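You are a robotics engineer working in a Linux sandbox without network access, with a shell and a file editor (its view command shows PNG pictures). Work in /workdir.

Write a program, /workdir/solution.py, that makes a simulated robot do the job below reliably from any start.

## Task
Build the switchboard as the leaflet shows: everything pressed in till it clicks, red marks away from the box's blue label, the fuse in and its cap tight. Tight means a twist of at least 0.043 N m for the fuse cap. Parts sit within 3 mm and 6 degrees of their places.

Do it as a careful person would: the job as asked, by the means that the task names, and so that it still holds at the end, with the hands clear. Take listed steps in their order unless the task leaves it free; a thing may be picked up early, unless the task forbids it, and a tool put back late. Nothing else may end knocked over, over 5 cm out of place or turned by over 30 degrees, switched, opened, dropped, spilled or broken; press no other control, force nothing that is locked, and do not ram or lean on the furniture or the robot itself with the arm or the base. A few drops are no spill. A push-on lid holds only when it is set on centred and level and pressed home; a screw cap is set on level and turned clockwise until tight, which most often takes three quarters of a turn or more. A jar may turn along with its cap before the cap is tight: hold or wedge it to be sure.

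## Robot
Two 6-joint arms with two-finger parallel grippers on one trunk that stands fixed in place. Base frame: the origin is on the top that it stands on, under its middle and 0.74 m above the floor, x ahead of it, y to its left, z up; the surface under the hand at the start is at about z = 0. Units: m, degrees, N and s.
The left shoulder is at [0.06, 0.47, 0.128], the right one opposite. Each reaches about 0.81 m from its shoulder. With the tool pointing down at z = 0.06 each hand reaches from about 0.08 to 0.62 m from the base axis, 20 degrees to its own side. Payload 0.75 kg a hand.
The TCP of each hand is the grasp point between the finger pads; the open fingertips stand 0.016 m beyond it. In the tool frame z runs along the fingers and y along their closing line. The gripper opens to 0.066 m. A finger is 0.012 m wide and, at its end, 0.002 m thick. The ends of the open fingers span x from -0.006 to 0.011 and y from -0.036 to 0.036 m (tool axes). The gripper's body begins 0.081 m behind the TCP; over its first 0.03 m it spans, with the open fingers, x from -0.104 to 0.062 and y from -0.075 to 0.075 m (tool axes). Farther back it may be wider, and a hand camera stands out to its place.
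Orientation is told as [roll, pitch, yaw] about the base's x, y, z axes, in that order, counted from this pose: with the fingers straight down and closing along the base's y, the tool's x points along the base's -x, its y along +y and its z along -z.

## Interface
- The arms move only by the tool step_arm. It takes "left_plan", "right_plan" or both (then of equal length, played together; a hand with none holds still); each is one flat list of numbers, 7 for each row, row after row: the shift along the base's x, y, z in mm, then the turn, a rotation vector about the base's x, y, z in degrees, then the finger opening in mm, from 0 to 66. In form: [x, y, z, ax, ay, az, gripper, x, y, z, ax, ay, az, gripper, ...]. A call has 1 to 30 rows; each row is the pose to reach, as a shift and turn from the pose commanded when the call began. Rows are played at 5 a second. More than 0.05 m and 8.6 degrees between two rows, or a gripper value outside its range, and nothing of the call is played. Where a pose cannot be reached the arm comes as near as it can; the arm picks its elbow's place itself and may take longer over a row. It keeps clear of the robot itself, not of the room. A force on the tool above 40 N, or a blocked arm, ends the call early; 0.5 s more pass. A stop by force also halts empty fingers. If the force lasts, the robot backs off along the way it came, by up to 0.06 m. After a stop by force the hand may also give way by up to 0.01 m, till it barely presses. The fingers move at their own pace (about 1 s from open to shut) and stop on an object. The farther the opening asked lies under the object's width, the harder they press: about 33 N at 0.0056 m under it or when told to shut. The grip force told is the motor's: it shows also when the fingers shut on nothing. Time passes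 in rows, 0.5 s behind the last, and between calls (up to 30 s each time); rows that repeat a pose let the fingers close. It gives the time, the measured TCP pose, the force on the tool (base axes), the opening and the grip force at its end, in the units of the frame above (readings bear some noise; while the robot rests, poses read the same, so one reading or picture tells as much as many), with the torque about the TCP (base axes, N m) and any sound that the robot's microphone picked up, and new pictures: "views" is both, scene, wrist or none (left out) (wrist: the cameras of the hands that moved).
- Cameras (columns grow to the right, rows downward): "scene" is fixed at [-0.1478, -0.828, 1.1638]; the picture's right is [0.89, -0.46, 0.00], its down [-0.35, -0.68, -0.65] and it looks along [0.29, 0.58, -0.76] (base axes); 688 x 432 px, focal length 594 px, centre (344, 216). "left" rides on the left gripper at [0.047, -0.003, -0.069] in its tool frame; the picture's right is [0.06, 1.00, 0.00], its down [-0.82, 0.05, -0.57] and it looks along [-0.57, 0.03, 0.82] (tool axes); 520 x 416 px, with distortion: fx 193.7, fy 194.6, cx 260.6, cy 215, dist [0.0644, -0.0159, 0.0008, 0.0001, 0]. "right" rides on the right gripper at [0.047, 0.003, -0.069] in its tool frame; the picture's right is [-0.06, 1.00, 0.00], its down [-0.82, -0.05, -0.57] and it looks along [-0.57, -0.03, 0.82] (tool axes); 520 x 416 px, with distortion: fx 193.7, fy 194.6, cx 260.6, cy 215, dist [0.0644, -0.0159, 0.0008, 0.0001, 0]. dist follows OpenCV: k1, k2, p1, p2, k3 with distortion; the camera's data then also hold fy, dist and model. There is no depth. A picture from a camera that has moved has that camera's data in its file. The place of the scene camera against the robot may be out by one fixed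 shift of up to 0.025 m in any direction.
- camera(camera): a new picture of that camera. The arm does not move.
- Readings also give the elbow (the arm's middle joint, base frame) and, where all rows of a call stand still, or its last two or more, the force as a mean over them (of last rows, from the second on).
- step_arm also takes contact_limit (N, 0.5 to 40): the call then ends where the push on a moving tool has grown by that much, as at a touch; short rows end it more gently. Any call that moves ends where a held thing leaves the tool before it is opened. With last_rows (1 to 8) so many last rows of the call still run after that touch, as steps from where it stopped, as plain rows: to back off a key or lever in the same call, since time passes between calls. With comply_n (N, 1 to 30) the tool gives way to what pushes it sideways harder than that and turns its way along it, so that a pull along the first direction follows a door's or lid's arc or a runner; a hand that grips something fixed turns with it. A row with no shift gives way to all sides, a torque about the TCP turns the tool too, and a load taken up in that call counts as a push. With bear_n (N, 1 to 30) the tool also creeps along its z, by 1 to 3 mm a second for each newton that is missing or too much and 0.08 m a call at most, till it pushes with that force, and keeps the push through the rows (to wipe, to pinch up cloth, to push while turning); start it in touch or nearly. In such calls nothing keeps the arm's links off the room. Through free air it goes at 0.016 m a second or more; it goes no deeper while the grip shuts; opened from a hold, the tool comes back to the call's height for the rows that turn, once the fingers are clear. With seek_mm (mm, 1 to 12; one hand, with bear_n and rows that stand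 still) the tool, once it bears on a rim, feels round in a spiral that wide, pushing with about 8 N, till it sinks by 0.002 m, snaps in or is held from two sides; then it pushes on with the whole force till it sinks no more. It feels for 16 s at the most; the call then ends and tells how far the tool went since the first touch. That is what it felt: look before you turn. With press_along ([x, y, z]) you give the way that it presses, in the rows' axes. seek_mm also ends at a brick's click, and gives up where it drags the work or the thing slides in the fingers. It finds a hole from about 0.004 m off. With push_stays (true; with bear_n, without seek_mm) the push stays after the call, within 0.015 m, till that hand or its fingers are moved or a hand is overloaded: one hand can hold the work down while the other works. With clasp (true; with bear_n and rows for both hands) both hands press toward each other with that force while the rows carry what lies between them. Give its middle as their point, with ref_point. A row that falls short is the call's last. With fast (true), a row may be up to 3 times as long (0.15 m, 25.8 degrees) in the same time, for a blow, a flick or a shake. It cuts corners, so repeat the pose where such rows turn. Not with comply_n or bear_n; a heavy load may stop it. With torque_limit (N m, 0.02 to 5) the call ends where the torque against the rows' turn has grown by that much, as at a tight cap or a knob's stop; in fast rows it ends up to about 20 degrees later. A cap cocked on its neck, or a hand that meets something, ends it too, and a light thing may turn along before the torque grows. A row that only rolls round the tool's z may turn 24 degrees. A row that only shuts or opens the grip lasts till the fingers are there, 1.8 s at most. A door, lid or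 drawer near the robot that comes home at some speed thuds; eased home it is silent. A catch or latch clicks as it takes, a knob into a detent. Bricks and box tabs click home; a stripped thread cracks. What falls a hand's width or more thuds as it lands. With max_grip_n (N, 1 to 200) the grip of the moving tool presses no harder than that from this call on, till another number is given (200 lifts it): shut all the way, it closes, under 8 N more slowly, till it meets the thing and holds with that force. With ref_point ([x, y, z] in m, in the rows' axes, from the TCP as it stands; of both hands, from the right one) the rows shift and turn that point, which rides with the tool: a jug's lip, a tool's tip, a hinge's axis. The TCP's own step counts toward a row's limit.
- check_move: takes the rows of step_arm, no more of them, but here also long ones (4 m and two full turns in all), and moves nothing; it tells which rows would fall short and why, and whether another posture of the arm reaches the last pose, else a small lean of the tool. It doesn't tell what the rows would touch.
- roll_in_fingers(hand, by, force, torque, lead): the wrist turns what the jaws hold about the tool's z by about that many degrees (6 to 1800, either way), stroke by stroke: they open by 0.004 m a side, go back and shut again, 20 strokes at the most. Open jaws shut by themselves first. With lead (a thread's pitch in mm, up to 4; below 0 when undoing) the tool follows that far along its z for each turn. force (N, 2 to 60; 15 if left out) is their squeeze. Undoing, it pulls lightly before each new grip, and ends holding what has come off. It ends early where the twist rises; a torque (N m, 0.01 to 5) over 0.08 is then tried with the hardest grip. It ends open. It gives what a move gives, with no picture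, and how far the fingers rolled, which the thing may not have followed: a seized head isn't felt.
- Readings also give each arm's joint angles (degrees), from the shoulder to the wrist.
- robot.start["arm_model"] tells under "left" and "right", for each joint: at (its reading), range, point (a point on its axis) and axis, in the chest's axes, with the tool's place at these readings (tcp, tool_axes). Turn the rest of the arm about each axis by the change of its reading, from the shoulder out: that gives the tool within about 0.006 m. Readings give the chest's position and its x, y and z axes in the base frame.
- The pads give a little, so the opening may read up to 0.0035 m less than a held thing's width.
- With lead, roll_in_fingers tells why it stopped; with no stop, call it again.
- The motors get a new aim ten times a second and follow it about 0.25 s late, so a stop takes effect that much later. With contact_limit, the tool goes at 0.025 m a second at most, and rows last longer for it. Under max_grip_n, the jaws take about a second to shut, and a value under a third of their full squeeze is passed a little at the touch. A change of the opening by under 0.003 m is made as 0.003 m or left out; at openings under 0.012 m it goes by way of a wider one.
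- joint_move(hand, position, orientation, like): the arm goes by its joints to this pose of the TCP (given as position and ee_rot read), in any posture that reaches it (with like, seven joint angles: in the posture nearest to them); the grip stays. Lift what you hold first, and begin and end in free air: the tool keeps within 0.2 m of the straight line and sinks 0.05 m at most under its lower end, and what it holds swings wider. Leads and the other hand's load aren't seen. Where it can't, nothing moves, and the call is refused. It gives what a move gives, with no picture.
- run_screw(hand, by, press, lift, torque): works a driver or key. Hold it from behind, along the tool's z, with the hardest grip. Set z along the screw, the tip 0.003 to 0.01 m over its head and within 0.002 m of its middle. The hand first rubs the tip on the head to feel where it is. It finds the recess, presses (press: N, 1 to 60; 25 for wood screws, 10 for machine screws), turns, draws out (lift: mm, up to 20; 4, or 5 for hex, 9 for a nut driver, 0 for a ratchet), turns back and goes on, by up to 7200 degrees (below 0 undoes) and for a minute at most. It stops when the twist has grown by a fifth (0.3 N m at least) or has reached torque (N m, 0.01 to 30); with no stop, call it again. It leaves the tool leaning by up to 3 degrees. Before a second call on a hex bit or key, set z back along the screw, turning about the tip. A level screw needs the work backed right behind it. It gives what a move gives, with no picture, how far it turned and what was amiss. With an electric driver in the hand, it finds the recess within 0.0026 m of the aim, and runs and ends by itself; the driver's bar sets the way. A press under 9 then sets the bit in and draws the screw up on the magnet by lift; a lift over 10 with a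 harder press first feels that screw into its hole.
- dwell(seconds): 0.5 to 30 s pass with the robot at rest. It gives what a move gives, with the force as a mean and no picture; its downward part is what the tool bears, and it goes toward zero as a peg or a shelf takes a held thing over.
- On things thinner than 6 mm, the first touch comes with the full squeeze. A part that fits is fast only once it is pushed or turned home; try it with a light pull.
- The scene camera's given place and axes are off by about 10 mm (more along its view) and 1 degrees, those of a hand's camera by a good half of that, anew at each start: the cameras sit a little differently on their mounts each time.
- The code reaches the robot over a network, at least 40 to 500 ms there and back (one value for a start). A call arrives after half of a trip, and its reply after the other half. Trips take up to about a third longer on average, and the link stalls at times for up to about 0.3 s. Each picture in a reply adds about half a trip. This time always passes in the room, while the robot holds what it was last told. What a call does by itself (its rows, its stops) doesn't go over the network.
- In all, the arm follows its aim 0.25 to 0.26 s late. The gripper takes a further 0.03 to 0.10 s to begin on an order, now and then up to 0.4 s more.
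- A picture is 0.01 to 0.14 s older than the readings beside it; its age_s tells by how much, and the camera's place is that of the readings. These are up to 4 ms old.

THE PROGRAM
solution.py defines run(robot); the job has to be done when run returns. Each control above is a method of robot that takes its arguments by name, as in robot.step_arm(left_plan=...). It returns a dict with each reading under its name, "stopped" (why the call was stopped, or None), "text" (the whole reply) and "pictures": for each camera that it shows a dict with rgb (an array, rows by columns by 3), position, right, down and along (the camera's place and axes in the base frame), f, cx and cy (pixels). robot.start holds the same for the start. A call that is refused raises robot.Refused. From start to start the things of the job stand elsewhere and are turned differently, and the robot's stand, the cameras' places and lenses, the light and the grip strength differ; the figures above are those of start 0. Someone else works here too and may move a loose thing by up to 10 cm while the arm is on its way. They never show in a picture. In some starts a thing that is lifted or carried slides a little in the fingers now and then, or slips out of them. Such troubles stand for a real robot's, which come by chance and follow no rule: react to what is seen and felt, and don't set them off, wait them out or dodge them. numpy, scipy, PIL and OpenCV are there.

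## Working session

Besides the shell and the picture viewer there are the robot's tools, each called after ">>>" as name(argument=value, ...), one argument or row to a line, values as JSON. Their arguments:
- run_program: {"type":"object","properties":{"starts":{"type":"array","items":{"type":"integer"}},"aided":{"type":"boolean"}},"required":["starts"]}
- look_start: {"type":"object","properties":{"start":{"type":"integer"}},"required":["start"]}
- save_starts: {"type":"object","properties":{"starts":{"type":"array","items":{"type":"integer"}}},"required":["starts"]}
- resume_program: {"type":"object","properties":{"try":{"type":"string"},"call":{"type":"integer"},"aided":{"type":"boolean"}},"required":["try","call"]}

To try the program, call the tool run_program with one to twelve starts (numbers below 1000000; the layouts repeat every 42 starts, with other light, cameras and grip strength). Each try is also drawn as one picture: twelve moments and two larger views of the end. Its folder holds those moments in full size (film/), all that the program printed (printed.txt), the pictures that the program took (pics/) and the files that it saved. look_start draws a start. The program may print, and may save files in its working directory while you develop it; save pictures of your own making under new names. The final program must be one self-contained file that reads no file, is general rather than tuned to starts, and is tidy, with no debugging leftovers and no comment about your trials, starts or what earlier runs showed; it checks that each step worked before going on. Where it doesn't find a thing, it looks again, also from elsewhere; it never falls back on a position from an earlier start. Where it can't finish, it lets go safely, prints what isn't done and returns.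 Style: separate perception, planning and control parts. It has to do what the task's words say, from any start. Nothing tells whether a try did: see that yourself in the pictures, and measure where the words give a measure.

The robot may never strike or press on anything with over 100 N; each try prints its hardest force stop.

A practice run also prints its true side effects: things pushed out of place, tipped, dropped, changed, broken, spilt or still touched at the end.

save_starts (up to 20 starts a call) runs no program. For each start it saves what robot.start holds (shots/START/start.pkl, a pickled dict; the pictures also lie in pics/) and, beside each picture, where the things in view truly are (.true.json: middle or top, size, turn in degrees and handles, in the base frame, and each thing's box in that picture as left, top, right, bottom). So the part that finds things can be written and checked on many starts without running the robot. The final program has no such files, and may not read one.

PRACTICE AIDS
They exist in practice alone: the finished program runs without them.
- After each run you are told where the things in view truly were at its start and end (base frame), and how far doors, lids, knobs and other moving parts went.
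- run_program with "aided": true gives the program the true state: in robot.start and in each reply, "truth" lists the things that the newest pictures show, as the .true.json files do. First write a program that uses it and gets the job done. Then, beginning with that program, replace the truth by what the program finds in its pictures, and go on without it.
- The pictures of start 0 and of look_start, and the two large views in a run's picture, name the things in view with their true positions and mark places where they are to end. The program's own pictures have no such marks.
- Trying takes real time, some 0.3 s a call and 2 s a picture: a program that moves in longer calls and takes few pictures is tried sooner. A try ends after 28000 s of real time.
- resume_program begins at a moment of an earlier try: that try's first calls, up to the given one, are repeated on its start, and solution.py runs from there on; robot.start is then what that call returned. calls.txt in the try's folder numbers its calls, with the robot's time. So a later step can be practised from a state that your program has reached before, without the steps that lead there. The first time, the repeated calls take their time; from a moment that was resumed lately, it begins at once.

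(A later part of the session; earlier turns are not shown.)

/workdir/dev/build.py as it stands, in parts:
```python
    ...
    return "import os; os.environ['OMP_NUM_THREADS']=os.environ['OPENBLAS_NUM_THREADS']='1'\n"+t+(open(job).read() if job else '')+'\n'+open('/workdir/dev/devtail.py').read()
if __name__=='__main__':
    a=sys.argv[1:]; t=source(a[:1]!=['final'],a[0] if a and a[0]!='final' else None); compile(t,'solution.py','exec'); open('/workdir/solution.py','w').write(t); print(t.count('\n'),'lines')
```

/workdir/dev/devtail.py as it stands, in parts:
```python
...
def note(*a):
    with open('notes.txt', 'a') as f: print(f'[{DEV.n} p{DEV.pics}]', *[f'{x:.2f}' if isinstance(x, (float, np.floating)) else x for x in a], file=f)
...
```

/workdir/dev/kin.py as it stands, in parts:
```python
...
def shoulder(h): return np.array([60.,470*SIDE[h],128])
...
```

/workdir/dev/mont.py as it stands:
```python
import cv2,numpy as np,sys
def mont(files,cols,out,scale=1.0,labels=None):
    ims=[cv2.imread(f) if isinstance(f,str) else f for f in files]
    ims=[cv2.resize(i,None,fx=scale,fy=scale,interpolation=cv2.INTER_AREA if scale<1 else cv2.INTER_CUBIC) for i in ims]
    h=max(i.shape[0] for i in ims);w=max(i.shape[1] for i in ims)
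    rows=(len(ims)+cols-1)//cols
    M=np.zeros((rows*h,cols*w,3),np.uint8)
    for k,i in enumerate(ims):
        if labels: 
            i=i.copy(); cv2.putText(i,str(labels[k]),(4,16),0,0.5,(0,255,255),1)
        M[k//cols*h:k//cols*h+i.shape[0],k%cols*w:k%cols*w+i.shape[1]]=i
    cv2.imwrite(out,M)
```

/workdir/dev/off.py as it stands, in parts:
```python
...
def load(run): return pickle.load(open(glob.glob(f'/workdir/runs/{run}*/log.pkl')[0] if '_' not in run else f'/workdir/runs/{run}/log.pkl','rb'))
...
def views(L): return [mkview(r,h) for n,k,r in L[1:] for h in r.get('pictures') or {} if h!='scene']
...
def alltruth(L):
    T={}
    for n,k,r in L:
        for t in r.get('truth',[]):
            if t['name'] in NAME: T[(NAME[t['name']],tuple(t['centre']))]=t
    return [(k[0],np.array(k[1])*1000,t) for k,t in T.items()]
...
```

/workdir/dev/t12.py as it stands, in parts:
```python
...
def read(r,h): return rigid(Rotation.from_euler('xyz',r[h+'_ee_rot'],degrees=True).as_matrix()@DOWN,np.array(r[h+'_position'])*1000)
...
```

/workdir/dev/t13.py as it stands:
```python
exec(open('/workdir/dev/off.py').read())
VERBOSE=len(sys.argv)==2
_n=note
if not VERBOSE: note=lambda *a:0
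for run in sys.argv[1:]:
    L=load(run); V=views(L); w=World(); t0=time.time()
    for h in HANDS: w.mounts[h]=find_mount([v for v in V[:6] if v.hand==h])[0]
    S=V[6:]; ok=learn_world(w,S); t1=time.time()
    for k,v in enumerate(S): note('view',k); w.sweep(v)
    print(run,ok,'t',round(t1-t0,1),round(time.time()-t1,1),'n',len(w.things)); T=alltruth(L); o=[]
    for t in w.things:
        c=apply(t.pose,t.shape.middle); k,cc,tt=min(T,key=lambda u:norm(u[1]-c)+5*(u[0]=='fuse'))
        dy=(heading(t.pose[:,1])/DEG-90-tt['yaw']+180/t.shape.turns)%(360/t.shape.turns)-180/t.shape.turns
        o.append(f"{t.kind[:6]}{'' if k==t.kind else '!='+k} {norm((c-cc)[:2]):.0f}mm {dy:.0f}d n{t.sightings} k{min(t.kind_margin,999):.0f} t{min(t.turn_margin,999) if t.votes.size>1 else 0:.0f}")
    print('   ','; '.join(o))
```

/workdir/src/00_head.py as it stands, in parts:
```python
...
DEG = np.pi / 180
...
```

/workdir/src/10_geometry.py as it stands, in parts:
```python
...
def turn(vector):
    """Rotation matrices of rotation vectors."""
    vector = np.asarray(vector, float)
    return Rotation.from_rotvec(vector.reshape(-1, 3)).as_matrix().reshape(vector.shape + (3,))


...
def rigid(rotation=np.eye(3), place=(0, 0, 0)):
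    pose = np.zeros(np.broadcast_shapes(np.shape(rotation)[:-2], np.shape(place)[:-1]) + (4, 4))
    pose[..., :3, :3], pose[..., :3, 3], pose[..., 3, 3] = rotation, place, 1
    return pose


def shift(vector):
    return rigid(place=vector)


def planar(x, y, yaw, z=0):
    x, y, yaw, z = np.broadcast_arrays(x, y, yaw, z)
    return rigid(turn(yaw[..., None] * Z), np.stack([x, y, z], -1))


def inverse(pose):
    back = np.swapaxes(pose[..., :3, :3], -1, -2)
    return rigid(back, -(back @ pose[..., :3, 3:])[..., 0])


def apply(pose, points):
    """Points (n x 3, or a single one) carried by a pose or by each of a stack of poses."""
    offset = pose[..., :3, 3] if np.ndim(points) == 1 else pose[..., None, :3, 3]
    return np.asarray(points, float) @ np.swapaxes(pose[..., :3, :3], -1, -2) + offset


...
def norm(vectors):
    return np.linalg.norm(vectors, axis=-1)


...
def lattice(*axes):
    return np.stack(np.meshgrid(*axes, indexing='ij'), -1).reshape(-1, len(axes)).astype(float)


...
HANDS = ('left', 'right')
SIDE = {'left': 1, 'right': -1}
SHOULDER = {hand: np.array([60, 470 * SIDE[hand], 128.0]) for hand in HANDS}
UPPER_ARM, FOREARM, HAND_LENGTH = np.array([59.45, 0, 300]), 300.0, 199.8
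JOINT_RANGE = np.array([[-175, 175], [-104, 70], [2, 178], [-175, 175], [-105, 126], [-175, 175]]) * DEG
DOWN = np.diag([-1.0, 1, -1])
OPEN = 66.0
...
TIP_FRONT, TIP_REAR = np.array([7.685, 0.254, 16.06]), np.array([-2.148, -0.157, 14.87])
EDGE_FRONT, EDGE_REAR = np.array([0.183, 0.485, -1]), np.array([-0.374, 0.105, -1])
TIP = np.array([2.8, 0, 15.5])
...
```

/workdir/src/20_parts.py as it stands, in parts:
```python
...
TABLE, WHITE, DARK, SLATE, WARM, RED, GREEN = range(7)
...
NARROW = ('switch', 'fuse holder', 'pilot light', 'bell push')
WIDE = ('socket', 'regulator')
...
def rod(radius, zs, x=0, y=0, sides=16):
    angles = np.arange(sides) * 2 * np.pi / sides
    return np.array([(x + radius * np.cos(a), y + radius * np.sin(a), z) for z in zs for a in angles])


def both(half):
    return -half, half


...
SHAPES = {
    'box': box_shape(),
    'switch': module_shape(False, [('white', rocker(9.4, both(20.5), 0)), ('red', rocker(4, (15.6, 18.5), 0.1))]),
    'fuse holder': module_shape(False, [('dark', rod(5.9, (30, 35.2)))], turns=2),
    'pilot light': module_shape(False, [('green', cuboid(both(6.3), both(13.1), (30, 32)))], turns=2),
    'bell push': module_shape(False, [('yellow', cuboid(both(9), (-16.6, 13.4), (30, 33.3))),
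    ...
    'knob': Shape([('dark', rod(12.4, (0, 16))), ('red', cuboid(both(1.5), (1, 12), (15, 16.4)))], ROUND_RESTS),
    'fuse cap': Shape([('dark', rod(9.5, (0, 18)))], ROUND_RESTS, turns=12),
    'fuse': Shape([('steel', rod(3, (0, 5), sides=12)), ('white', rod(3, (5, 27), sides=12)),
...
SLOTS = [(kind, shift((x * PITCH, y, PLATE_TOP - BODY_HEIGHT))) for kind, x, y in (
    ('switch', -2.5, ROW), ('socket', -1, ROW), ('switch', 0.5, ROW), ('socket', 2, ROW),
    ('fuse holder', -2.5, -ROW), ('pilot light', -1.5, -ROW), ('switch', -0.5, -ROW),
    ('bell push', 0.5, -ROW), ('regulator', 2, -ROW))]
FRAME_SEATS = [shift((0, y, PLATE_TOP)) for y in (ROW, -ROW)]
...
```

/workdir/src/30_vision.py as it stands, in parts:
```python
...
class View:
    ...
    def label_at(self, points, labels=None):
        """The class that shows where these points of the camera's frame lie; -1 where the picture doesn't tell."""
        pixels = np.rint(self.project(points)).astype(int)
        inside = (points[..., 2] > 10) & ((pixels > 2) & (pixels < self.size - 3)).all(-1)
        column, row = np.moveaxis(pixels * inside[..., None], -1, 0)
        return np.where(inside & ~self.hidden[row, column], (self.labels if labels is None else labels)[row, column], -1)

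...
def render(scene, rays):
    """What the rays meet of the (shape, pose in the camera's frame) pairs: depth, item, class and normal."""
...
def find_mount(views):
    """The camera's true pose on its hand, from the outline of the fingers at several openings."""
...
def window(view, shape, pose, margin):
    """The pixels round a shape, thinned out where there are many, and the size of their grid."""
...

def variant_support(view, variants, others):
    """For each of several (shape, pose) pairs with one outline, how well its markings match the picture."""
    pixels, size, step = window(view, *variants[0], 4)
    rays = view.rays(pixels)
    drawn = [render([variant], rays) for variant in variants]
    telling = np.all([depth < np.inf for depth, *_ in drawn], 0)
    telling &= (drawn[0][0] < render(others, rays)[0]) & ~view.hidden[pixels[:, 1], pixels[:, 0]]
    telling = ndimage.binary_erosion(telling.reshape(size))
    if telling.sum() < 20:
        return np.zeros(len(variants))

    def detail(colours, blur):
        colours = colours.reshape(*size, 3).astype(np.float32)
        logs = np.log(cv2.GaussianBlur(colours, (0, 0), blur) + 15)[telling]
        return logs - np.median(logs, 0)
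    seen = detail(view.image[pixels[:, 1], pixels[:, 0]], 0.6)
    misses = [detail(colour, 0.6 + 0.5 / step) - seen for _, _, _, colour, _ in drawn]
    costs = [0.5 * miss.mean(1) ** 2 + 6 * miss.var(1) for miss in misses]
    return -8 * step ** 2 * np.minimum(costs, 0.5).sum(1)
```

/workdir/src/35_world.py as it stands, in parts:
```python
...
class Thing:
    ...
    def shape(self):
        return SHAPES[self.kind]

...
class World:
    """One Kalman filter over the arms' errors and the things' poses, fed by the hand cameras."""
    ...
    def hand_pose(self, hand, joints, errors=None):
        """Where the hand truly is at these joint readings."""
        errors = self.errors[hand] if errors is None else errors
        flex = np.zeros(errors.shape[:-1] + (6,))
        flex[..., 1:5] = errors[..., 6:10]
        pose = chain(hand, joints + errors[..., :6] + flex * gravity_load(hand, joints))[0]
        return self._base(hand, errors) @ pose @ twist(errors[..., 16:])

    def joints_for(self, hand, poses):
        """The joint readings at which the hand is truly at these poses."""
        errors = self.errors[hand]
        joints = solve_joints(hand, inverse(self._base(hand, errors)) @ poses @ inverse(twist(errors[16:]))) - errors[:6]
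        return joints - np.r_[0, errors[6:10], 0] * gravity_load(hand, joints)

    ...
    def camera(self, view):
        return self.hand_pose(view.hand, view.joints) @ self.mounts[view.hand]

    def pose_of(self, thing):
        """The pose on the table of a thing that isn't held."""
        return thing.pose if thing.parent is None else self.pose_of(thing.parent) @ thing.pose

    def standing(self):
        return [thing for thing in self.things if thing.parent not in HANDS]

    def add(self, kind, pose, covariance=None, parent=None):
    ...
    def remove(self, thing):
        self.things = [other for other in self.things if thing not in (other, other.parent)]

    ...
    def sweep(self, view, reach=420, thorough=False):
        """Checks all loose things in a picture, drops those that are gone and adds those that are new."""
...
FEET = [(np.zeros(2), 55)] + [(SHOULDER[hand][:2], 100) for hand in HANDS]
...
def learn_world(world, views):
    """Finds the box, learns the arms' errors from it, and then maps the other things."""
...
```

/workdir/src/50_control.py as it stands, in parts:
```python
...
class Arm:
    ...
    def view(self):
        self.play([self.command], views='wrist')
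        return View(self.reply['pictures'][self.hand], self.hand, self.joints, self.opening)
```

View /workdir/start0/pics/000_scene.png

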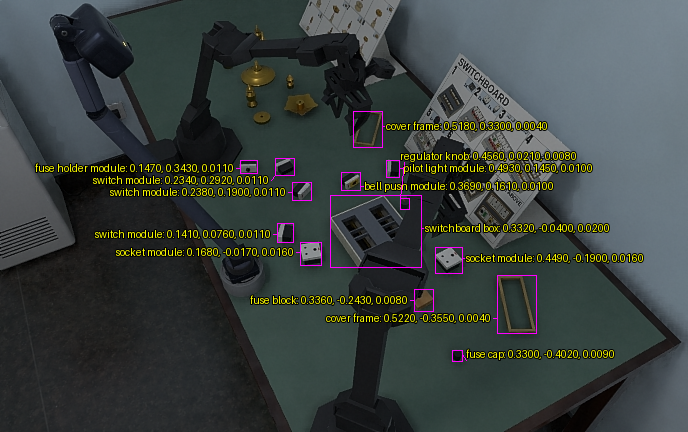

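```bash
cd /workdir; python - <<'E'
import re
s=open('src/30_vision.py').read()
i=s.index('def variant_support')
s=s[:i]+'''def variant_support(view, variants, others):
    """For each of several (shape, pose) pairs with one outline, how well its face's markings match the picture."""
    pixels, size, step = window(view, *variants[0], 4)
    rays = view.rays(pixels)
    drawn = [render([variant], rays) for variant in variants]
    solid = np.all([depth < np.inf for depth, *_ in drawn], 0)
    solid &= (drawn[0][0] < render(others, rays)[0]) & ~view.hidden[pixels[:, 1], pixels[:, 0]]
    face = np.any([normal @ variants[0][1][:3, 2] > 0.9 for *_, normal in drawn], 0)
    telling = ndimage.binary_erosion((solid & face).reshape(size))
    if telling.sum() < 20:
        return np.zeros(len(variants))

    def logs(colours, blur):
        return np.log(cv2.GaussianBlur(colours.reshape(*size, 3).astype(np.float32), (0, 0), blur) + 15)[telling]
    seen = logs(view.image[pixels[:, 1], pixels[:, 0]], 0.6)
    misses = np.array([logs(colour, 0.6 + 0.5 / step) - seen for _, _, _, colour, _ in drawn])
    plain = np.ptp(misses, axis=0).max(1)
    misses -= np.median(misses[0, plain <= np.percentile(plain, 20) + 0.02], 0).clip(-0.9, 0.9).mean()
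    misses -= np.median(misses, 1, keepdims=True).clip(-0.08, 0.08)
    costs = 0.5 * misses.mean(2) ** 2 + 6 * misses.var(2)
    return -8 * step ** 2 * np.minimum(costs, 0.5).sum(1)
'''
open('src/30_vision.py','w').write(s)
E
cd dev; (python t13.py 013_start3 013_start10 013_start12 > o1.txt 2>&1 &  python t13.py 013_start18 013_start23 013_start40 > o2.txt 2>&1; wait); cat o1.txt o2.txt
```

```text
013_start3 True t 7.5 7.1 n 15
    box 2mm 0d n27 k999 t310; switch 2mm 1d n5 k191 t60; frame 2mm 0d n3 k999 t0; switch 2mm 0d n4 k222 t40; fuse h 2mm -0d n5 k416 t999; fuse h!=switch 2mm -0d n3 k0 t999; pilot  2mm -0d n4 k115 t999; fuse h!=bell push 3mm 0d n6 k0 t999; socket 2mm 0d n2 k395 t801; socket 2mm 1d n1 k371 t721; block 2mm -0d n4 k999 t0; regula 1mm 0d n1 k286 t159; frame 1mm -0d n3 k999 t0; knob 1mm 2d n3 k999 t372; fuse c 2mm 7d n5 k999 t0
013_start10 True t 7.7 9.8 n 15
    box 3mm -0d n23 k999 t999; switch 2mm -0d n1 k9 t2; fuse h!=switch 2mm -0d n3 k0 t999; switch 1mm 0d n2 k270 t89; fuse h!=bell push 3mm -0d n3 k0 t999; socket 3mm -0d n5 k327 t593; knob 2mm -3d n6 k999 t307; fuse h 3mm -1d n5 k173 t999; pilot  2mm -0d n5 k425 t999; frame 2mm -0d n5 k999 t0; fuse c 2mm 8d n4 k999 t0; frame 5mm -0d n3 k999 t0; block 3mm 0d n4 k999 t0; regula 5mm -1d n2 k291 t82; socket 3mm 0d n5 k222 t462
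013_start12 True t 7.5 5.7 n 14
    box 10mm 0d n23 k999 t999; fuse h 9mm 0d n1 k0 t999; switch 9mm 0d n2 k85 t50; bell p 10mm 0d n4 k302 t123; switch 10mm 0d n7 k349 t49; frame 10mm 0d n6 k999 t0; fuse h!=switch 9mm -0d n3 k0 t999; pilot  11mm 0d n5 k648 t999; knob 11mm 1d n6 k999 t180; socket 11mm -0d n3 k260 t528; regula 13mm 0d n2 k389 t87; socket 12mm 0d n2 k346 t673; block 13mm 0d n1 k999 t0; frame 12mm 0d n4 k999 t0
013_start18 True t 6.0 7.4 n 15
    box 3mm 0d n22 k999 t918; fuse h!=switch 3mm -0d n1 k0 t999; bell p 3mm -0d n2 k919 t338; knob 2mm -1d n5 k999 t197; pilot  3mm 1d n6 k468 t999; switch 2mm 1d n5 k234 t107; fuse h 1mm 0d n5 k206 t999; switch 3mm 0d n6 k428 t94; frame 3mm 1d n4 k999 t0; fuse c 3mm 10d n5 k999 t0; socket 2mm 0d n3 k414 t796; socket 1mm 1d n1 k430 t831; block 1mm -0d n1 k999 t0; regula 2mm 1d n3 k553 t229; frame 2mm 0d n2 k999 t0
013_start23 True t 7.6 7.1 n 15
    box 6mm -0d n24 k999 t710; switch 6mm 0d n7 k297 t66; fuse h!=switch 6mm -2d n2 k0 t999; fuse h!=pilot light 7mm 0d n1 k0 t999; bell p 5mm -0d n7 k999 t416; fuse h 6mm -1d n7 k300 t999; switch 6mm -0d n5 k124 t19; socket 6mm 0d n7 k509 t961; frame 6mm 0d n5 k999 t0; regula 5mm 1d n2 k280 t90; socket 5mm 0d n1 k175 t336; block 6mm -0d n3 k999 t0; knob 6mm -1d n4 k999 t233; fuse c 6mm 0d n5 k999 t0; frame 5mm -0d n6 k999 t0
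013_start40 True t 6.9 6.4 n 14
    box 4mm 1d n22 k999 t547; pilot  4mm 1d n3 k711 t999; fuse h!=switch 5mm -0d n2 k0 t999; switch 4mm -0d n3 k13 t10; socket 4mm 0d n5 k378 t641; fuse h 4mm -0d n5 k0 t999; fuse c 3mm -4d n4 k999 t0; bell p 5mm 0d n5 k486 t200; frame 5mm 1d n1 k999 t0; knob 4mm -4d n3 k999 t308; socket 4mm 0d n2 k299 t583; regula 4mm -0d n2 k348 t99; block 5mm -0d n2 k999 t0; frame 5mm 0d n3 k999 t0
```

```bash
cd /workdir; cat > src/40_planning.py <<'E'
# ======================================================================================================
# Planning
# ======================================================================================================

HOVER, JAW_ROOM = 40.0, 14.0


class Grips:
    """Ways to pinch a part: the tool's poses in the part's frame, the widths, and what speaks against each.

    A pinch is its middle, the closing line, the width, how far the tips reach past the middle, and its cost.
    """

    def __init__(self, pinches):
        poses, widths, costs = [], [], []
        for middle, closing, width, depth, cost in pinches:
            first = X if abs(closing[2]) > 0.9 else -Z
            for across in (closing, -closing):
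                along = turn(np.arange(48)[:, None] * 7.5 * DEG * across) @ first
                if middle[2] < 15 and 38 < width < 39:
                    along = along[along[:, 2] > -0.1]
                rotation = np.stack([np.cross(across, along), np.broadcast_to(across, along.shape), along], -1)
                poses += list(rigid(rotation, middle + depth * along) @ shift(-TIP))
                widths += [width] * len(along)
                costs += [cost] * len(along)
        self.poses, self.widths, self.costs = np.array(poses), np.array(widths), np.array(costs)


def module_pinches(kind):
    half, top = SHAPES[kind].high[0], min(SHAPES[kind].high[2], 34)
    pinches = [((0, 0, 26.5), Y, 45, 6, 0), ((0, 0, 26.5), X, 2 * half, 3.5, 1), ((0, 0, 11), Y, 38.2, 6, 2)]
    pinches += [((0, y, 26.5), X, 2 * half, 3.5, 5) for y in both(17)]
    if kind in WIDE:
        return pinches + [((x, 0, 26.5), Y, 45, 5, 5) for x in both(17)]
    return pinches + [((0, y, top / 2), Z, top, 5, 4 + abs(y) / 5) for y in (0, -14, 14)]


def round_pinches(height, width, depth):
    return [((0, 0, height), turn(angle * DEG * Z) @ X, width, depth, 0) for angle in range(0, 180, 15)]


GRIPS = {kind: Grips(module_pinches(kind)) for kind in NARROW + WIDE}
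GRIPS.update({
    'frame': Grips([((x, 0, height), Y, 58.6, depth, abs(x) / 20 + cost) for x in (0, -25, 25, -50, 50)
                    for height, depth, cost in ((5, 2.8, 0), (6, 1.5, 1))]),
    'knob': Grips(round_pinches(9, 24.8, 4.5)), 'fuse cap': Grips(round_pinches(11, 19, 5)),
    'fuse': Grips(round_pinches(26, 6, 2))})


def hand_outline():
    """Points on a hand, with how they spread as the jaws open, the room they want and the least they need."""
    points, spreads = [], []
    for back in (0, 4, 9, 15, 22, 30, 40, 52, 66, 80):
        for x in np.linspace(TIP_REAR[0] + EDGE_REAR[0] * back, TIP_FRONT[0] + EDGE_FRONT[0] * back, 2 + back // 15):
            for y in (0, JAW_ROOM / 2 + 2 + EDGE_FRONT[1] * back):
                points += [(x, side * y, TIP[2] - back) for side in both(1)]
                spreads += [(0, side / 2, 0) for side in both(1)]
    body = lattice(np.linspace(-104, 62, 9), np.linspace(-75, 75, 9), (-81, -115))
    rim = (np.abs(body[:, 0] + 21) > 82) | (np.abs(body[:, 1]) > 74)
    body = body[rim | ((body[:, 2] > -90) & (np.arange(len(body)) % 4 == 0))]
    points = np.concatenate([points, body, lattice([64], (-22, 0, 22), [-57]), rod(45, (-150, -190, -230), sides=8)])
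    spreads = np.pad(spreads, ((0, len(points) - len(spreads)), (0, 0)))
    back = np.minimum(TIP[2] - points[:, 2], 96)
    return points, spreads, 3.5 + 0.25 * back, 0.7 + 0.04 * back


OUTLINE, OUTLINE_SPREAD, ROOM_WANTED, ROOM_NEEDED = hand_outline()


class Relief:
    """How high the unknown things on the table may be, from the lines of sight that end on the bare table."""

    CELL, CORNER, SIZE = 8.0, np.array([-240.0, -840, 0]), (145, 211, 46)
    LEVELS = np.array([0, 8, 16, 28, 40, 56, 72, 96, 120, 152, 184, 224, 264, 304])

    def __init__(self):
        self.places = lattice(*[np.arange(count) for count in self.SIZE[:2]]) * self.CELL + self.CORNER[:2]
        self.heights = np.full(len(self.places), 330.0)
        self.bare = np.zeros(len(self.places), bool)
        self.distances = np.full(self.SIZE, 100.0)

    def carve(self, view, camera):
        table = cv2.erode((view.labels == TABLE).astype(np.uint8), np.ones((4, 4), np.uint8)).astype(np.int8)
        near = norm(self.places - camera[:2, 3]) < 2.2 * camera[2, 3]
        for level in self.LEVELS[self.LEVELS < camera[2, 3] - 20]:
            cells = np.flatnonzero(near & (self.heights > level))
            points = np.c_[self.places[cells], np.full(len(cells), level)]
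            steep = norm(points[:, :2] - camera[:2, 3]) < 3 * (camera[2, 3] - level)
            free = cells[steep & (view.label_at(apply(inverse(camera), points), table) == 1)]
            self.heights[free], self.bare[free] = level, self.bare[free] | (level == 0)

    def update(self, world):
        """Leaves out what is known by its shape, and what lies beside the table, and works out the distances."""
        flat = np.pad(self.places, ((0, 0), (0, 1)))
        for thing in world.standing():
            pose = world.pose_of(thing)
            ground = flat + apply(pose, thing.shape.middle)[2] * Z
            self.heights[thing.shape.distance(apply(inverse(pose), ground)) < 20] = 0
        for middle, radius in FEET:
            self.heights[norm(self.places - middle) < radius + 25] = 0
        heights = ndimage.grey_opening(self.heights.reshape(self.SIZE[:2]), (2, 2))
        heights[:int((FEET[1][0][0] - self.CORNER[0]) / self.CELL)] = 0
        bare = ndimage.binary_opening(self.bare.reshape(self.SIZE[:2]))
        sides = np.flatnonzero(bare.any(0))
        heights[:, :sides[0] + 3] = heights[:, sides[-1] - 2:] = 0
        solid = np.arange(self.SIZE[2]) * self.CELL < heights[..., None]
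        self.distances = np.maximum(ndimage.distance_transform_edt(~solid) - 0.5, 0) * self.CELL

    def distance(self, points):
        cells = np.clip(np.rint((points - self.CORNER) / self.CELL).astype(int), 0, np.array(self.SIZE) - 1)
        return self.distances[cells[..., 0], cells[..., 1], cells[..., 2]]


class Carry:
    """One carry of a part: with which hand and grip, and to where."""

    def __init__(self, hand, grip, width, target, final, cost):
        self.hand, self.grip, self.width, self.target, self.final, self.cost = hand, grip, width, target, final, cost


class Planner:
    """Chooses grips, places to set things down, viewpoints, and the ways between."""

    def __init__(self, world):
        self.world, self.relief = world, Relief()

    def gaps(self, points, without=()):
        """How far points are from the known things and the robot's own posts."""
        gaps = np.min([norm(points[..., :2] - middle) - radius for middle, radius in POSTS], 0)
        low = points[..., 2] < 120
        near, least = points[low], gaps[low]
        for thing in self.world.standing():
            if thing not in without and len(near):
                pose = self.world.pose_of(thing)
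                middle = apply(pose, thing.shape.middle)
                if norm(middle - np.clip(middle, near.min(0), near.max(0))) < thing.shape.radius + 60:
                    least = np.minimum(least, thing.shape.distance(apply(inverse(pose), near)))
        gaps[low] = least
        return gaps

    def crowding(self, poses, widths, without=()):
        """For hand poses, how much room is lacking: 0 with all that is wanted, 1 with just what is needed."""
        local = OUTLINE + np.reshape(widths, (-1, 1, 1)) * OUTLINE_SPREAD
        points = local @ np.swapaxes(poses[:, :3, :3], 1, 2) + poses[:, None, :3, 3]
        gaps = np.minimum(np.minimum(self.gaps(points, without), points[..., 2]), self.relief.distance(points) + 4)
        return np.maximum((ROOM_WANTED - gaps) / (ROOM_WANTED - ROOM_NEEDED), 0).max(1)

    def room_cost(self, poses, widths, without=()):
        crowding = self.crowding(poses, widths, without)
        return np.where(crowding > 1, np.inf, 5 * crowding ** 2)

    def posture_cost(self, hand, poses):
        """Grows toward the end of the arm's reach, the joints' stops and the straight wrist."""
        joints = self.world.joints_for(hand, poses) / DEG
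        spare = np.minimum(joints - JOINT_RANGE[:, 0] / DEG, JOINT_RANGE[:, 1] / DEG - joints).min(-1)
        lack = np.stack([(18 - spare) / 13, (50 - joints[..., 2]) / 26, (35 - joints[..., 4]) / 22]).clip(0)
        return np.where(lack.max(0) > 1, np.inf, 3 * (lack ** 2).sum(0))

    def staging_places(self, thing):
        """Free spots on the table, spread over each arm's side and the ground that both can reach."""
        spots = lattice(np.arange(120, 521, 20), np.arange(-500, 501, 20), [12])
        room = np.minimum(self.gaps(spots, [thing]), self.relief.distance(spots))
        reach = np.array([norm(spots[:, :2] - SHOULDER[hand][:2]) for hand in HANDS])
        chosen = []
        for wish, count in ((-np.maximum(reach.max(0) - 560, 0), 8), (-np.abs(reach[0] - 380) / 4, 6),
                            (-np.abs(reach[1] - 380) / 4, 6)):
            worth = np.where(room > 25, np.minimum(room, 90) + 0.6 * wish, -np.inf)
            for _ in range(count):
                for spot in chosen:
                    worth[norm(spots - spot) < 50] = -np.inf
                if np.isfinite(worth.max()):
                    chosen.append(spots[worth.argmax()])
        return chosen

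    def staging_poses(self, thing):
        """Groups of poses to set a part down in: upright, or as it rests now, or on the way between."""
        rests = thing.shape.rests
        if thing.parent in HANDS:
            useful = range(min(len(rests), 3))
        else:
            now = np.argmax([rest[2, :3] @ self.world.pose_of(thing)[2, :3] for rest in rests])
            useful = {0, now, *((1, 2) if now == 5 else (1,) if now == 2 and len(rests) == 3 else ())}
        if thing.kind == 'fuse':
            useful = [1]
        yaws = np.arange(0, 360, 30) * DEG
        return [planar(x, y, yaws) @ rests[k] for x, y, _ in self.staging_places(thing) for k in useful]

    def next_carry(self, thing, goals, goal_costs, allowed=lambda hand, pose, width: True, width=None):
        """The first of the cheapest series of carries that brings a part to one of the goals, or None.

        Without goals it is to stand upright anywhere. A held part, of this width, keeps its grip for now.
        """
        grips, held = GRIPS[thing.kind], thing.parent in HANDS
        tools, widths, grip_costs = grips.poses, grips.widths, grips.costs
        if held:
            tools, widths = np.concatenate([tools, [inverse(thing.pose)]]), np.r_[widths, width]
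            grip_costs = np.r_[grip_costs, np.inf]
        groups = [np.eye(4)[None] if held else self.world.pose_of(thing)[None], np.reshape(goals, (-1, 4, 4))]
        groups += self.staging_poses(thing)
        places, group = np.concatenate(groups), np.repeat(np.arange(len(groups)), [len(g) for g in groups])
        lean = np.arccos(np.clip(-places[:, 2, :3] @ tools[:, :3, 2].T, -1, 1))
        level = np.abs(places[:, 2, :3] @ tools[:, :3, 1].T) < np.where(np.isfinite(grip_costs), 0.15, 0.5)
        place, tool = np.nonzero((lean < 56 * DEG) & level & (group >= held)[:, None])
        poses = places[place] @ tools[tool]
        cost = np.full((len(places), 2, len(tools)), np.inf, np.float32)
        for side, hand in enumerate(HANDS):
            within = norm(poses[:, :3, 3] - HAND_LENGTH * poses[:, :3, 2] - SHOULDER[hand]) < 625
            cost[place[within], side, tool[within]] = (
                self.posture_cost(hand, shift(HOVER * Z) @ poses[within])
                + (lean[place, tool] / DEG / np.where(group[place] == 1, 13, 45))[within] ** 2)
        ends = np.full(len(places), np.inf)
        ends[group == 1] = goal_costs
        if not len(goals):
            ends[(group > 1) & (places[:, 2, 2] > 0.99)] = 0
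        checked, asked = set(), set()
        while True:
            steps, total = self._cheapest_carries(cost, ends, grip_costs, HANDS.index(thing.parent) if held else None)
            if not steps:
                return None
            unchecked = {group[index] for index, _, _ in steps} - checked
            for number in unchecked:
                members = np.flatnonzero(group == number)
                index, tool = np.nonzero(np.isfinite(cost[members]).any(1))
                cost[members[index], :, tool] += self.room_cost(places[members[index]] @ tools[tool], widths[tool], [thing])[:, None]
                if number > 1:
                    points = apply(places[members], thing.shape.points[::6])
                    room = np.minimum(self.gaps(points, [thing]), self.relief.distance(points)).min(1)
                    cost[members] += np.where(room < 8, np.inf, (np.maximum(30 - room, 0) / 12) ** 2)[:, None, None]
            checked |= unchecked
            if unchecked:
                continue
            for index, side, tool in set(steps) - asked:
                asked.add((index, side, tool))
                if not allowed(HANDS[side], places[index] @ tools[tool], widths[tool]):
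                    cost[index, side, tool] = np.inf
            if all(np.isfinite(cost[step]) for step in steps):
                index, side, tool = steps[0 if held else 1]
                note('  plan', thing.kind, total, [(HANDS[s][0], int(group[i]), int(lean[i, t] / DEG), round(float(cost[i, s, t]), 1)) for i, s, t in steps], len(checked), len(asked))  #D
                return Carry(HANDS[side], tools[tool], widths[tool], places[index], group[index] == 1, total)

    @staticmethod
    def _cheapest_carries(cost, ends, grip_costs, holder):
        """The takings and settings down, as (place, hand, grip), of the best way from place 0 or from a hand."""
        stages, to_go = [], ends
        for _ in range(4):
            arrive = cost + to_go[:, None, None].astype(np.float32)
            onward = arrive.min(0)
            stages.append((to_go, arrive.argmin(0), onward + grip_costs + 6))
            better = np.minimum(ends, (cost + stages[-1][2].astype(np.float32)).min((1, 2)))
            if np.allclose(better, to_go):
                break
            to_go = better
        _, target, onward = stages[-1]
        if holder is None:
            steps, place, total = [], 0, (cost[0] + onward).min()
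        else:
            place = target[holder, -1]
            steps, total = [(place, holder, cost.shape[2] - 1)], cost[place, holder, -1] + stages[-1][0][place]
            stages.pop()
        if not np.isfinite(total):
            return [], total
        for _, target, onward in stages[::-1]:
            if np.isinf(ends[place]):
                side, tool = np.unravel_index((cost[place] + onward).argmin(), onward.shape)
                steps += [(place, side, tool), (target[side, tool], side, tool)]
                place = target[side, tool]
        return steps, total

    def viewpoint(self, point, facing=Z, distances=(150, 200, 260), tried=(), hands=HANDS, without=()):
        """The hand and pose from which a point is seen best, squarely to a face and unlike before; or None."""
        azimuth, height, distance, aside = lattice(np.arange(0, 360, 15) * DEG, np.array([30, 42, 55, 70, 85]) * DEG,
                                                   distances, np.array([0, 15, 28]) * DEG).T
        toward = np.c_[np.cos(azimuth) * np.cos(height), np.sin(azimuth) * np.cos(height), np.sin(height)]
        right = np.c_[-np.sin(azimuth), np.cos(azimuth), 0 * azimuth]
        along = (turn(-aside[:, None] * right) @ -toward[..., None])[..., 0]
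        cameras = rigid(np.stack([right, np.cross(along, right), along], -1), point + distance[:, None] * toward)
        cost = aside - 3 * np.log(np.maximum(toward @ facing - 0.15, 1e-4) * (150 / distance) ** 2)
        for before in tried:
            cost += 6 * np.maximum(1 - norm(cameras[:, :3, 3] - before) / 90, 0)
        scene = [(thing.shape, shift(-point) @ self.world.pose_of(thing)) for thing in self.world.standing() if thing not in without]
        cost += 8 * np.isfinite(render(scene, toward)[0])
        options = []
        for hand in hands:
            poses = cameras @ inverse(self.world.mounts[hand])
            total = cost + self.posture_cost(hand, poses)
            best = np.argsort(total)[:300]
            total = total[best] + 2 * self.room_cost(shift(-15 * Z) @ poses[best], OPEN - JAW_ROOM)
            options.append((total.min(), hand, poses[best[total.argmin()]]))
        total, hand, pose = min(options, key=lambda option: option[0])
        return (hand, pose) if total < 18 else None

    def route(self, hand, joints, goal, width, load=None):
        """A path of joint angles to a pose, straight or over a higher or nearer way, whichever is clearer."""
        world, options = self.world, []
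        start, end = world.hand_pose(hand, joints), world.joints_for(hand, goal)
        for height, reach in ((0, 700), (100, 595), (150, 590), (220, 570), (220, 440), (300, 540), (300, 420)):
            corners = [joints, end]
            if height:
                corners[1:1] = [world.joints_for(hand, raised(hand, pose, height, reach)) for pose in (start, goal)]
            path = np.concatenate([joint_steps(a, b) for a, b in zip(corners, corners[1:])])
            poses = np.array([world.hand_pose(hand, angles) for angles in path])
            crowding = self.crowding(poses, width)
            low = apply(poses, TIP[None])
            if load is not None:
                low = apply(poses @ load.pose, load.shape.points[::10])
            gaps = np.minimum(np.minimum(self.gaps(low), self.relief.distance(low)), low[..., 2]).min(1)
            crowding = np.maximum(crowding, (28 - gaps) / 22)
            options.append((len(path) / 30 + (crowding ** 2).sum() + 50 * np.maximum(crowding - 0.9, 0).sum(), path))
        note('  route', [round(float(o[0]), 1) for o in options]) if min(o[0] for o in options) > 5 else 0  #D
        return min(options, key=lambda option: option[0])[1]


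POSTS = [(FEET[0][0], 40)] + [(SHOULDER[hand][:2], 70) for hand in HANDS]


def raised(hand, pose, height, reach):
    """A pose lifted to a height, and drawn in till the wrist is within a reach of the shoulder."""
    pose = shift(max(height - pose[2, 3], 0) * Z) @ pose
    wrist = pose[:3, 3] - HAND_LENGTH * pose[:3, 2] - SHOULDER[hand]
    allowed = np.sqrt(max(reach ** 2 - wrist[2] ** 2, 200 ** 2))
    return shift(min(allowed / norm(wrist[:2]) - 1, 0) * wrist * (1, 1, 0)) @ pose


def joint_steps(first, last):
    count = int((np.abs(last - first) / (np.array([3, 3, 4, 7, 5, 7]) * DEG)).max()) + 1
    return first + (last - first) * np.arange(1, count + 1)[:, None] / count


def radial_pose(hand, azimuth, reach, height, lean=0):
    """The hand pointing down, its camera toward the shoulder. The azimuth counts toward the other arm."""
    return (shift(SHOULDER[hand] * (1, 1, 0)) @ planar(0, 0, -SIDE[hand] * azimuth * DEG)
            @ rigid(turn(-lean * DEG * Y) @ DOWN, (reach, 0, height)))


def survey_poses(hand):
    outer = hand == 'right'
    for reach, height, lean, azimuths in ((200, 270, -20, (-25, 35, 95)[not outer:]), (300, 270, 0, (85, 50, 15, -20)[:3 + outer]),
                                          (410, 250, 0, (-25, 5, 40, 75)[not outer:]), (470, 240, 20, (62, 40, 17, -5)[:3 + outer])):
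        for azimuth in azimuths:
            yield radial_pose(hand, azimuth, reach, height, lean)
E
python - <<'E'
import pickle
L=pickle.load(open('/workdir/dev/layouts.pkl','rb')); print(type(L)); l=L[0]; print(type(l)); 
for t in l: print(t)
E
```

```text
<class 'dict'>
<class 'list'>
{'name': 'switchboard box', 'centre': [0.332, -0.04, 0.02], 'size': [0.176, 0.156, 0.04], 'yaw': 91.0, 'tilt': 0, 'foot_top_z': [0.0, 0.04], 'box': [10, 7, 211, 169]}
{'name': 'cartridge fuse', 'centre': [0.336, -0.243, 0.021], 'size': [0.006, 0.006, 0.032], 'yaw': -86.0, 'tilt': 0, 'foot_top_z': [0.005, 0.037]}
{'name': 'switch module', 'centre': [0.234, 0.292, 0.011], 'size': [0.022, 0.045, 0.035], 'yaw': -82.0, 'tilt': 85, 'foot_top_z': [-0.002, 0.023], 'box': [377, 7, 427, 61]}
{'name': 'socket module', 'centre': [0.449, -0.19, 0.016], 'size': [0.044, 0.045, 0.031], 'yaw': -87.0, 'tilt': 0, 'foot_top_z': [0.0, 0.031], 'box': [25, 161, 84, 193]}
{'name': 'switch module', 'centre': [0.141, 0.076, 0.011], 'size': [0.022, 0.045, 0.035], 'yaw': -34.0, 'tilt': 85, 'foot_top_z': [-0.002, 0.023]}
{'name': 'socket module', 'centre': [0.168, -0.017, 0.016], 'size': [0.044, 0.045, 0.031], 'yaw': -107.0, 'tilt': 0, 'foot_top_z': [0.0, 0.031]}
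{'name': 'fuse holder module', 'centre': [0.147, 0.343, 0.011], 'size': [0.022, 0.045, 0.035], 'yaw': 65.0, 'tilt': 85, 'foot_top_z': [-0.002, 0.023]}
{'name': 'pilot light module', 'centre': [0.493, 0.145, 0.01], 'size': [0.022, 0.045, 0.032], 'yaw': -33.0, 'tilt': 85, 'foot_top_z': [-0.002, 0.023], 'box': [250, 194, 276, 220]}
{'name': 'switch module', 'centre': [0.238, 0.19, 0.011], 'size': [0.022, 0.045, 0.035], 'yaw': 123.0, 'tilt': 85, 'foot_top_z': [-0.002, 0.023], 'box': [299, 0, 340, 61]}
{'name': 'bell push module', 'centre': [0.369, 0.161, 0.01], 'size': [0.022, 0.045, 0.033], 'yaw': 103.0, 'tilt': 85, 'foot_top_z': [-0.002, 0.023], 'box': [267, 128, 291, 161]}
{'name': 'fan regulator module', 'centre': [0.215, -0.235, 0.021], 'size': [0.044, 0.045, 0.041], 'yaw': -55.0, 'tilt': 0, 'foot_top_z': [0.0, 0.041]}
{'name': 'regulator knob', 'centre': [0.456, 0.021, 0.008], 'size': [0.025, 0.025, 0.016], 'yaw': -1.0, 'tilt': 0, 'foot_top_z': [0.0, 0.017], 'box': [188, 179, 204, 195]}
{'name': 'fuse cap', 'centre': [0.33, -0.402, 0.009], 'size': [0.019, 0.019, 0.018], 'yaw': -46.0, 'tilt': 0, 'foot_top_z': [0.0, 0.018]}
{'name': 'cover frame', 'centre': [0.518, 0.33, 0.004], 'size': [0.148, 0.059, 0.008], 'yaw': 50.0, 'tilt': 0, 'foot_top_z': [0.0, 0.008], 'box': [314, 205, 325, 220]}
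{'name': 'cover frame', 'centre': [0.522, -0.355, 0.004], 'size': [0.148, 0.059, 0.008], 'yaw': 63.0, 'tilt': 0, 'foot_top_z': [0.0, 0.008], 'box': [-11, 195, 31, 219]}
{'name': 'fuse block', 'centre': [0.336, -0.243, 0.008], 'size': [0.044, 0.044, 0.015], 'yaw': -86.0, 'tilt': 0, 'foot_top_z': [0.0, 0.015], 'box': [-11, 74, 9, 108]}
```

```bash
cd /workdir; cat > dev/t14.py <<'E'
# offline: survey -> relief picture -> plan all
exec(open('/workdir/dev/off.py').read())
_n=note
def simulate(w,P):
    box=w.box; done=[]
    def bring(t,goals,costs):
        for k in range(5):
            t0=time.time(); c=P.next_carry(t,goals,costs)
            if c is None: print('  NONE',t.kind,t.pose[:3,3]); return
            t.pose=c.target
            if c.final: return
    loose=list(w.things)
    def take(kind):
        t=next((t for t in loose if t.kind==kind),None)
        if t: loose.remove(t)
        return t
    for kind,seat in SLOTS:
        t=take(kind)
        if not t: print('missing',kind); continue
        G=[box.pose@shift(h*Z)@seat@planar(0,0,np.pi*k) for h in (6,10,14) for k in range(t.shape.turns)]
        bring(t,np.array(G),np.repeat([0,.7,2],t.shape.turns)); t.pose=box.pose@seat
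    for seat in FRAME_SEATS:
        t=take('frame')
        if t: bring(t,np.array([box.pose@shift(2*Z)@seat@planar(0,0,np.pi*k) for k in range(2)]),0); t.pose=box.pose@seat
    t=take('knob')
    if t: bring(t,(box.pose@SLOTS[8][1]@shift(33*Z))[None],0); t.pose=box.pose@SLOTS[8][1]@shift(33*Z)
    t=take('fuse')
    if t: bring(t,box.pose@SLOTS[4][1]@shift(18*Z)@planar(0,0,np.arange(12)*30*DEG),0); t.pose=box.pose@SLOTS[4][1]@shift(10*Z)
    t=take('fuse cap')
    if t: bring(t,box.pose@SLOTS[4][1]@shift(33*Z)@planar(0,0,np.arange(12)*30*DEG),0)
if __name__=='__main__':
  ims=[]
  for run in sys.argv[1:]:
    note=lambda *a:0
    L=load(run); V=views(L); w=World(); P=Planner(w)
    for h in HANDS: w.mounts[h]=find_mount([v for v in V[:6] if v.hand==h])[0]
    S=V[6:]; ok=learn_world(w,S)
    for v in S: w.sweep(v)
    t0=time.time()
    for v in S: P.relief.carve(v,w.camera(v))
    h0=P.relief.heights.copy(); t1=time.time(); P.relief.update(w); print('carve',t1-t0,time.time()-t1)
    for h in (h0,(P.relief.distances==0).sum(2).ravel()*8):
        im=cv2.applyColorMap((h.reshape(145,211)[::-1,::-1]*255/330).clip(0,255).astype(np.uint8),cv2.COLORMAP_JET); ims.append(cv2.resize(im,None,fx=3,fy=3,interpolation=cv2.INTER_NEAREST))
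    T=alltruth(L)
    for t in w.things: t.kind=min([u for u in T if u[0]!='fuse'],key=lambda u:norm(u[1]-apply(t.pose,t.shape.middle)))[0]
    note=_n; t0=time.time(); simulate(w,P); print('plan time',time.time()-t0)
  cv2.imwrite('/workdir/dev/m1.png',np.vstack([np.hstack(ims[k:k+2]) for k in range(0,len(ims),2)]))
E
cd dev; python t14.py 013_start3 013_start23
```

```text
carve 0.22968792915344238 0.14424633979797363
  plan switch 14.40 [('l', 0, 32, 0.9), ('l', 4, 52, 1.5), ('r', 4, 0, 0.0), ('r', 1, 0, 0.0)] 10 4
  plan switch 6.00 [('r', 0, 0, 0.0), ('r', 1, 0, 0.0)] 2 2
  plan socket 6.00 [('r', 0, 0, 0.0), ('r', 1, 0, 0.0)] 2 2
  plan switch 16.34 [('l', 0, 32, 2.8), ('l', 4, 52, 1.5), ('r', 4, 0, 0.0), ('r', 1, 0, 0.0)] 10 4
  plan switch 6.00 [('r', 0, 0, 0.0), ('r', 1, 0, 0.0)] 2 2
  plan socket 9.04 [('r', 0, 14, 1.7), ('r', 1, 15, 1.3)] 2 2
  plan fuse holder 20.05 [('l', 0, 2, 0.0), ('l', 5, 2, 0.0), ('l', 5, 32, 0.5), ('l', 4, 52, 1.5), ('r', 4, 0, 0.0), ('r', 1, 0, 0.0)] 42 6
  plan fuse holder 14.04 [('l', 0, 32, 0.5), ('l', 4, 52, 1.5), ('r', 4, 0, 0.0), ('r', 1, 0, 0.0)] 7 4
  plan fuse holder 6.00 [('r', 0, 0, 0.0), ('r', 1, 0, 0.0)] 2 2
  plan pilot light 21.78 [('l', 0, 12, 1.5), ('l', 13, 12, 0.1), ('l', 13, 32, 0.5), ('l', 4, 52, 1.5), ('r', 4, 0, 0.0), ('r', 1, 0, 0.1)] 29 6
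  plan pilot light 14.18 [('l', 0, 32, 0.5), ('l', 4, 52, 1.5), ('r', 4, 0, 0.0), ('r', 1, 0, 0.1)] 9 4
  plan pilot light 6.14 [('r', 0, 0, 0.0), ('r', 1, 0, 0.1)] 2 2
  plan switch 26.53 [('l', 0, 15, 1.2), ('l', 9, 15, 1.3), ('l', 9, 32, 0.5), ('l', 8, 52, 1.5), ('r', 8, 0, 0.0), ('r', 1, 0, 0.0)] 27 6
  plan switch 14.04 [('l', 0, 32, 0.5), ('l', 8, 52, 1.5), ('r', 8, 0, 0.0), ('r', 1, 0, 0.0)] 7 4
  plan switch 6.00 [('r', 0, 0, 0.0), ('r', 1, 0, 0.0)] 2 2
  NONE bell push [472.36 -31.6    9.  ]
  plan regulator 6.00 [('r', 0, 0, 0.0), ('r', 1, 0, 0.0)] 2 2
  plan frame 11.33 [('l', 0, 15, 0.2), ('l', 1, 15, 1.6)] 2 2
  plan frame 8.23 [('r', 0, 7, 0.9), ('r', 1, 7, 0.3)] 2 2
  NONE knob [ 202.22 -137.93   -0.03]
  plan fuse cap 6.00 [('r', 0, 0, 0.0), ('r', 1, 0, 0.0)] 2 2
plan time 57.50483179092407
carve 0.23343157768249512 0.13575267791748047
  plan switch 17.44 [('l', 0, 32, 0.9), ('l', 38, 52, 1.5), ('r', 38, 15, 0.1), ('r', 1, 15, 2.9)] 12 4
  plan switch 9.02 [('r', 0, 15, 0.1), ('r', 1, 15, 2.9)] 2 2
  plan socket 7.48 [('r', 0, 15, 0.1), ('r', 1, 15, 1.4)] 2 2
  plan switch 14.42 [('l', 0, 32, 0.5), ('l', 10, 52, 1.5), ('r', 10, 7, 0.0), ('r', 1, 7, 0.3)] 10 4
  plan switch 6.37 [('r', 0, 7, 0.0), ('r', 1, 7, 0.3)] 2 2
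  plan socket 6.01 [('r', 0, 0, 0.0), ('r', 1, 0, 0.0)] 2 2
  plan fuse holder 18.53 [('r', 0, 32, 1.3), ('r', 8, 52, 1.5), ('l', 8, 22, 0.2), ('l', 1, 22, 3.5)] 17 4
  plan fuse holder 9.72 [('l', 0, 22, 0.2), ('l', 1, 22, 3.5)] 2 2
  plan pilot light 22.22 [('l', 0, 5, 0.0), ('l', 5, 5, 0.0), ('l', 5, 32, 0.5), ('l', 2, 52, 1.5), ('l', 2, 15, 0.1), ('l', 1, 15, 2.0)] 29 6
  plan pilot light 16.19 [('l', 0, 32, 0.5), ('l', 2, 52, 1.5), ('l', 2, 15, 0.1), ('l', 1, 15, 2.0)] 16 4
  plan pilot light 8.15 [('l', 0, 15, 0.1), ('l', 1, 15, 2.0)] 2 2
  plan switch 15.53 [('r', 0, 32, 0.5), ('r', 6, 52, 1.5), ('l', 6, 15, 0.1), ('l', 1, 15, 1.4)] 16 4
  plan switch 7.48 [('l', 0, 15, 0.1), ('l', 1, 15, 1.4)] 2 2
  plan bell push 15.45 [('l', 0, 32, 1.4), ('l', 2, 52, 1.5), ('l', 2, 7, 0.0), ('l', 1, 7, 0.5)] 17 4
  plan bell push 6.50 [('l', 0, 7, 0.0), ('l', 1, 7, 0.5)] 2 2
  plan regulator 10.10 [('r', 0, 22, 0.3), ('r', 1, 22, 3.9)] 2 2
  plan frame 14.34 [('l', 0, 22, 0.5), ('l', 1, 22, 4.3)] 13 2
  plan frame 13.70 [('r', 0, 22, 0.6), ('r', 1, 22, 3.6)] 2 2
  NONE knob [ 222.51 -194.52   -0.01]
  plan fuse cap 13.90 [('r', 0, 29, 0.4), ('r', 1, 30, 7.5)] 2 2
plan time 60.26312780380249
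```

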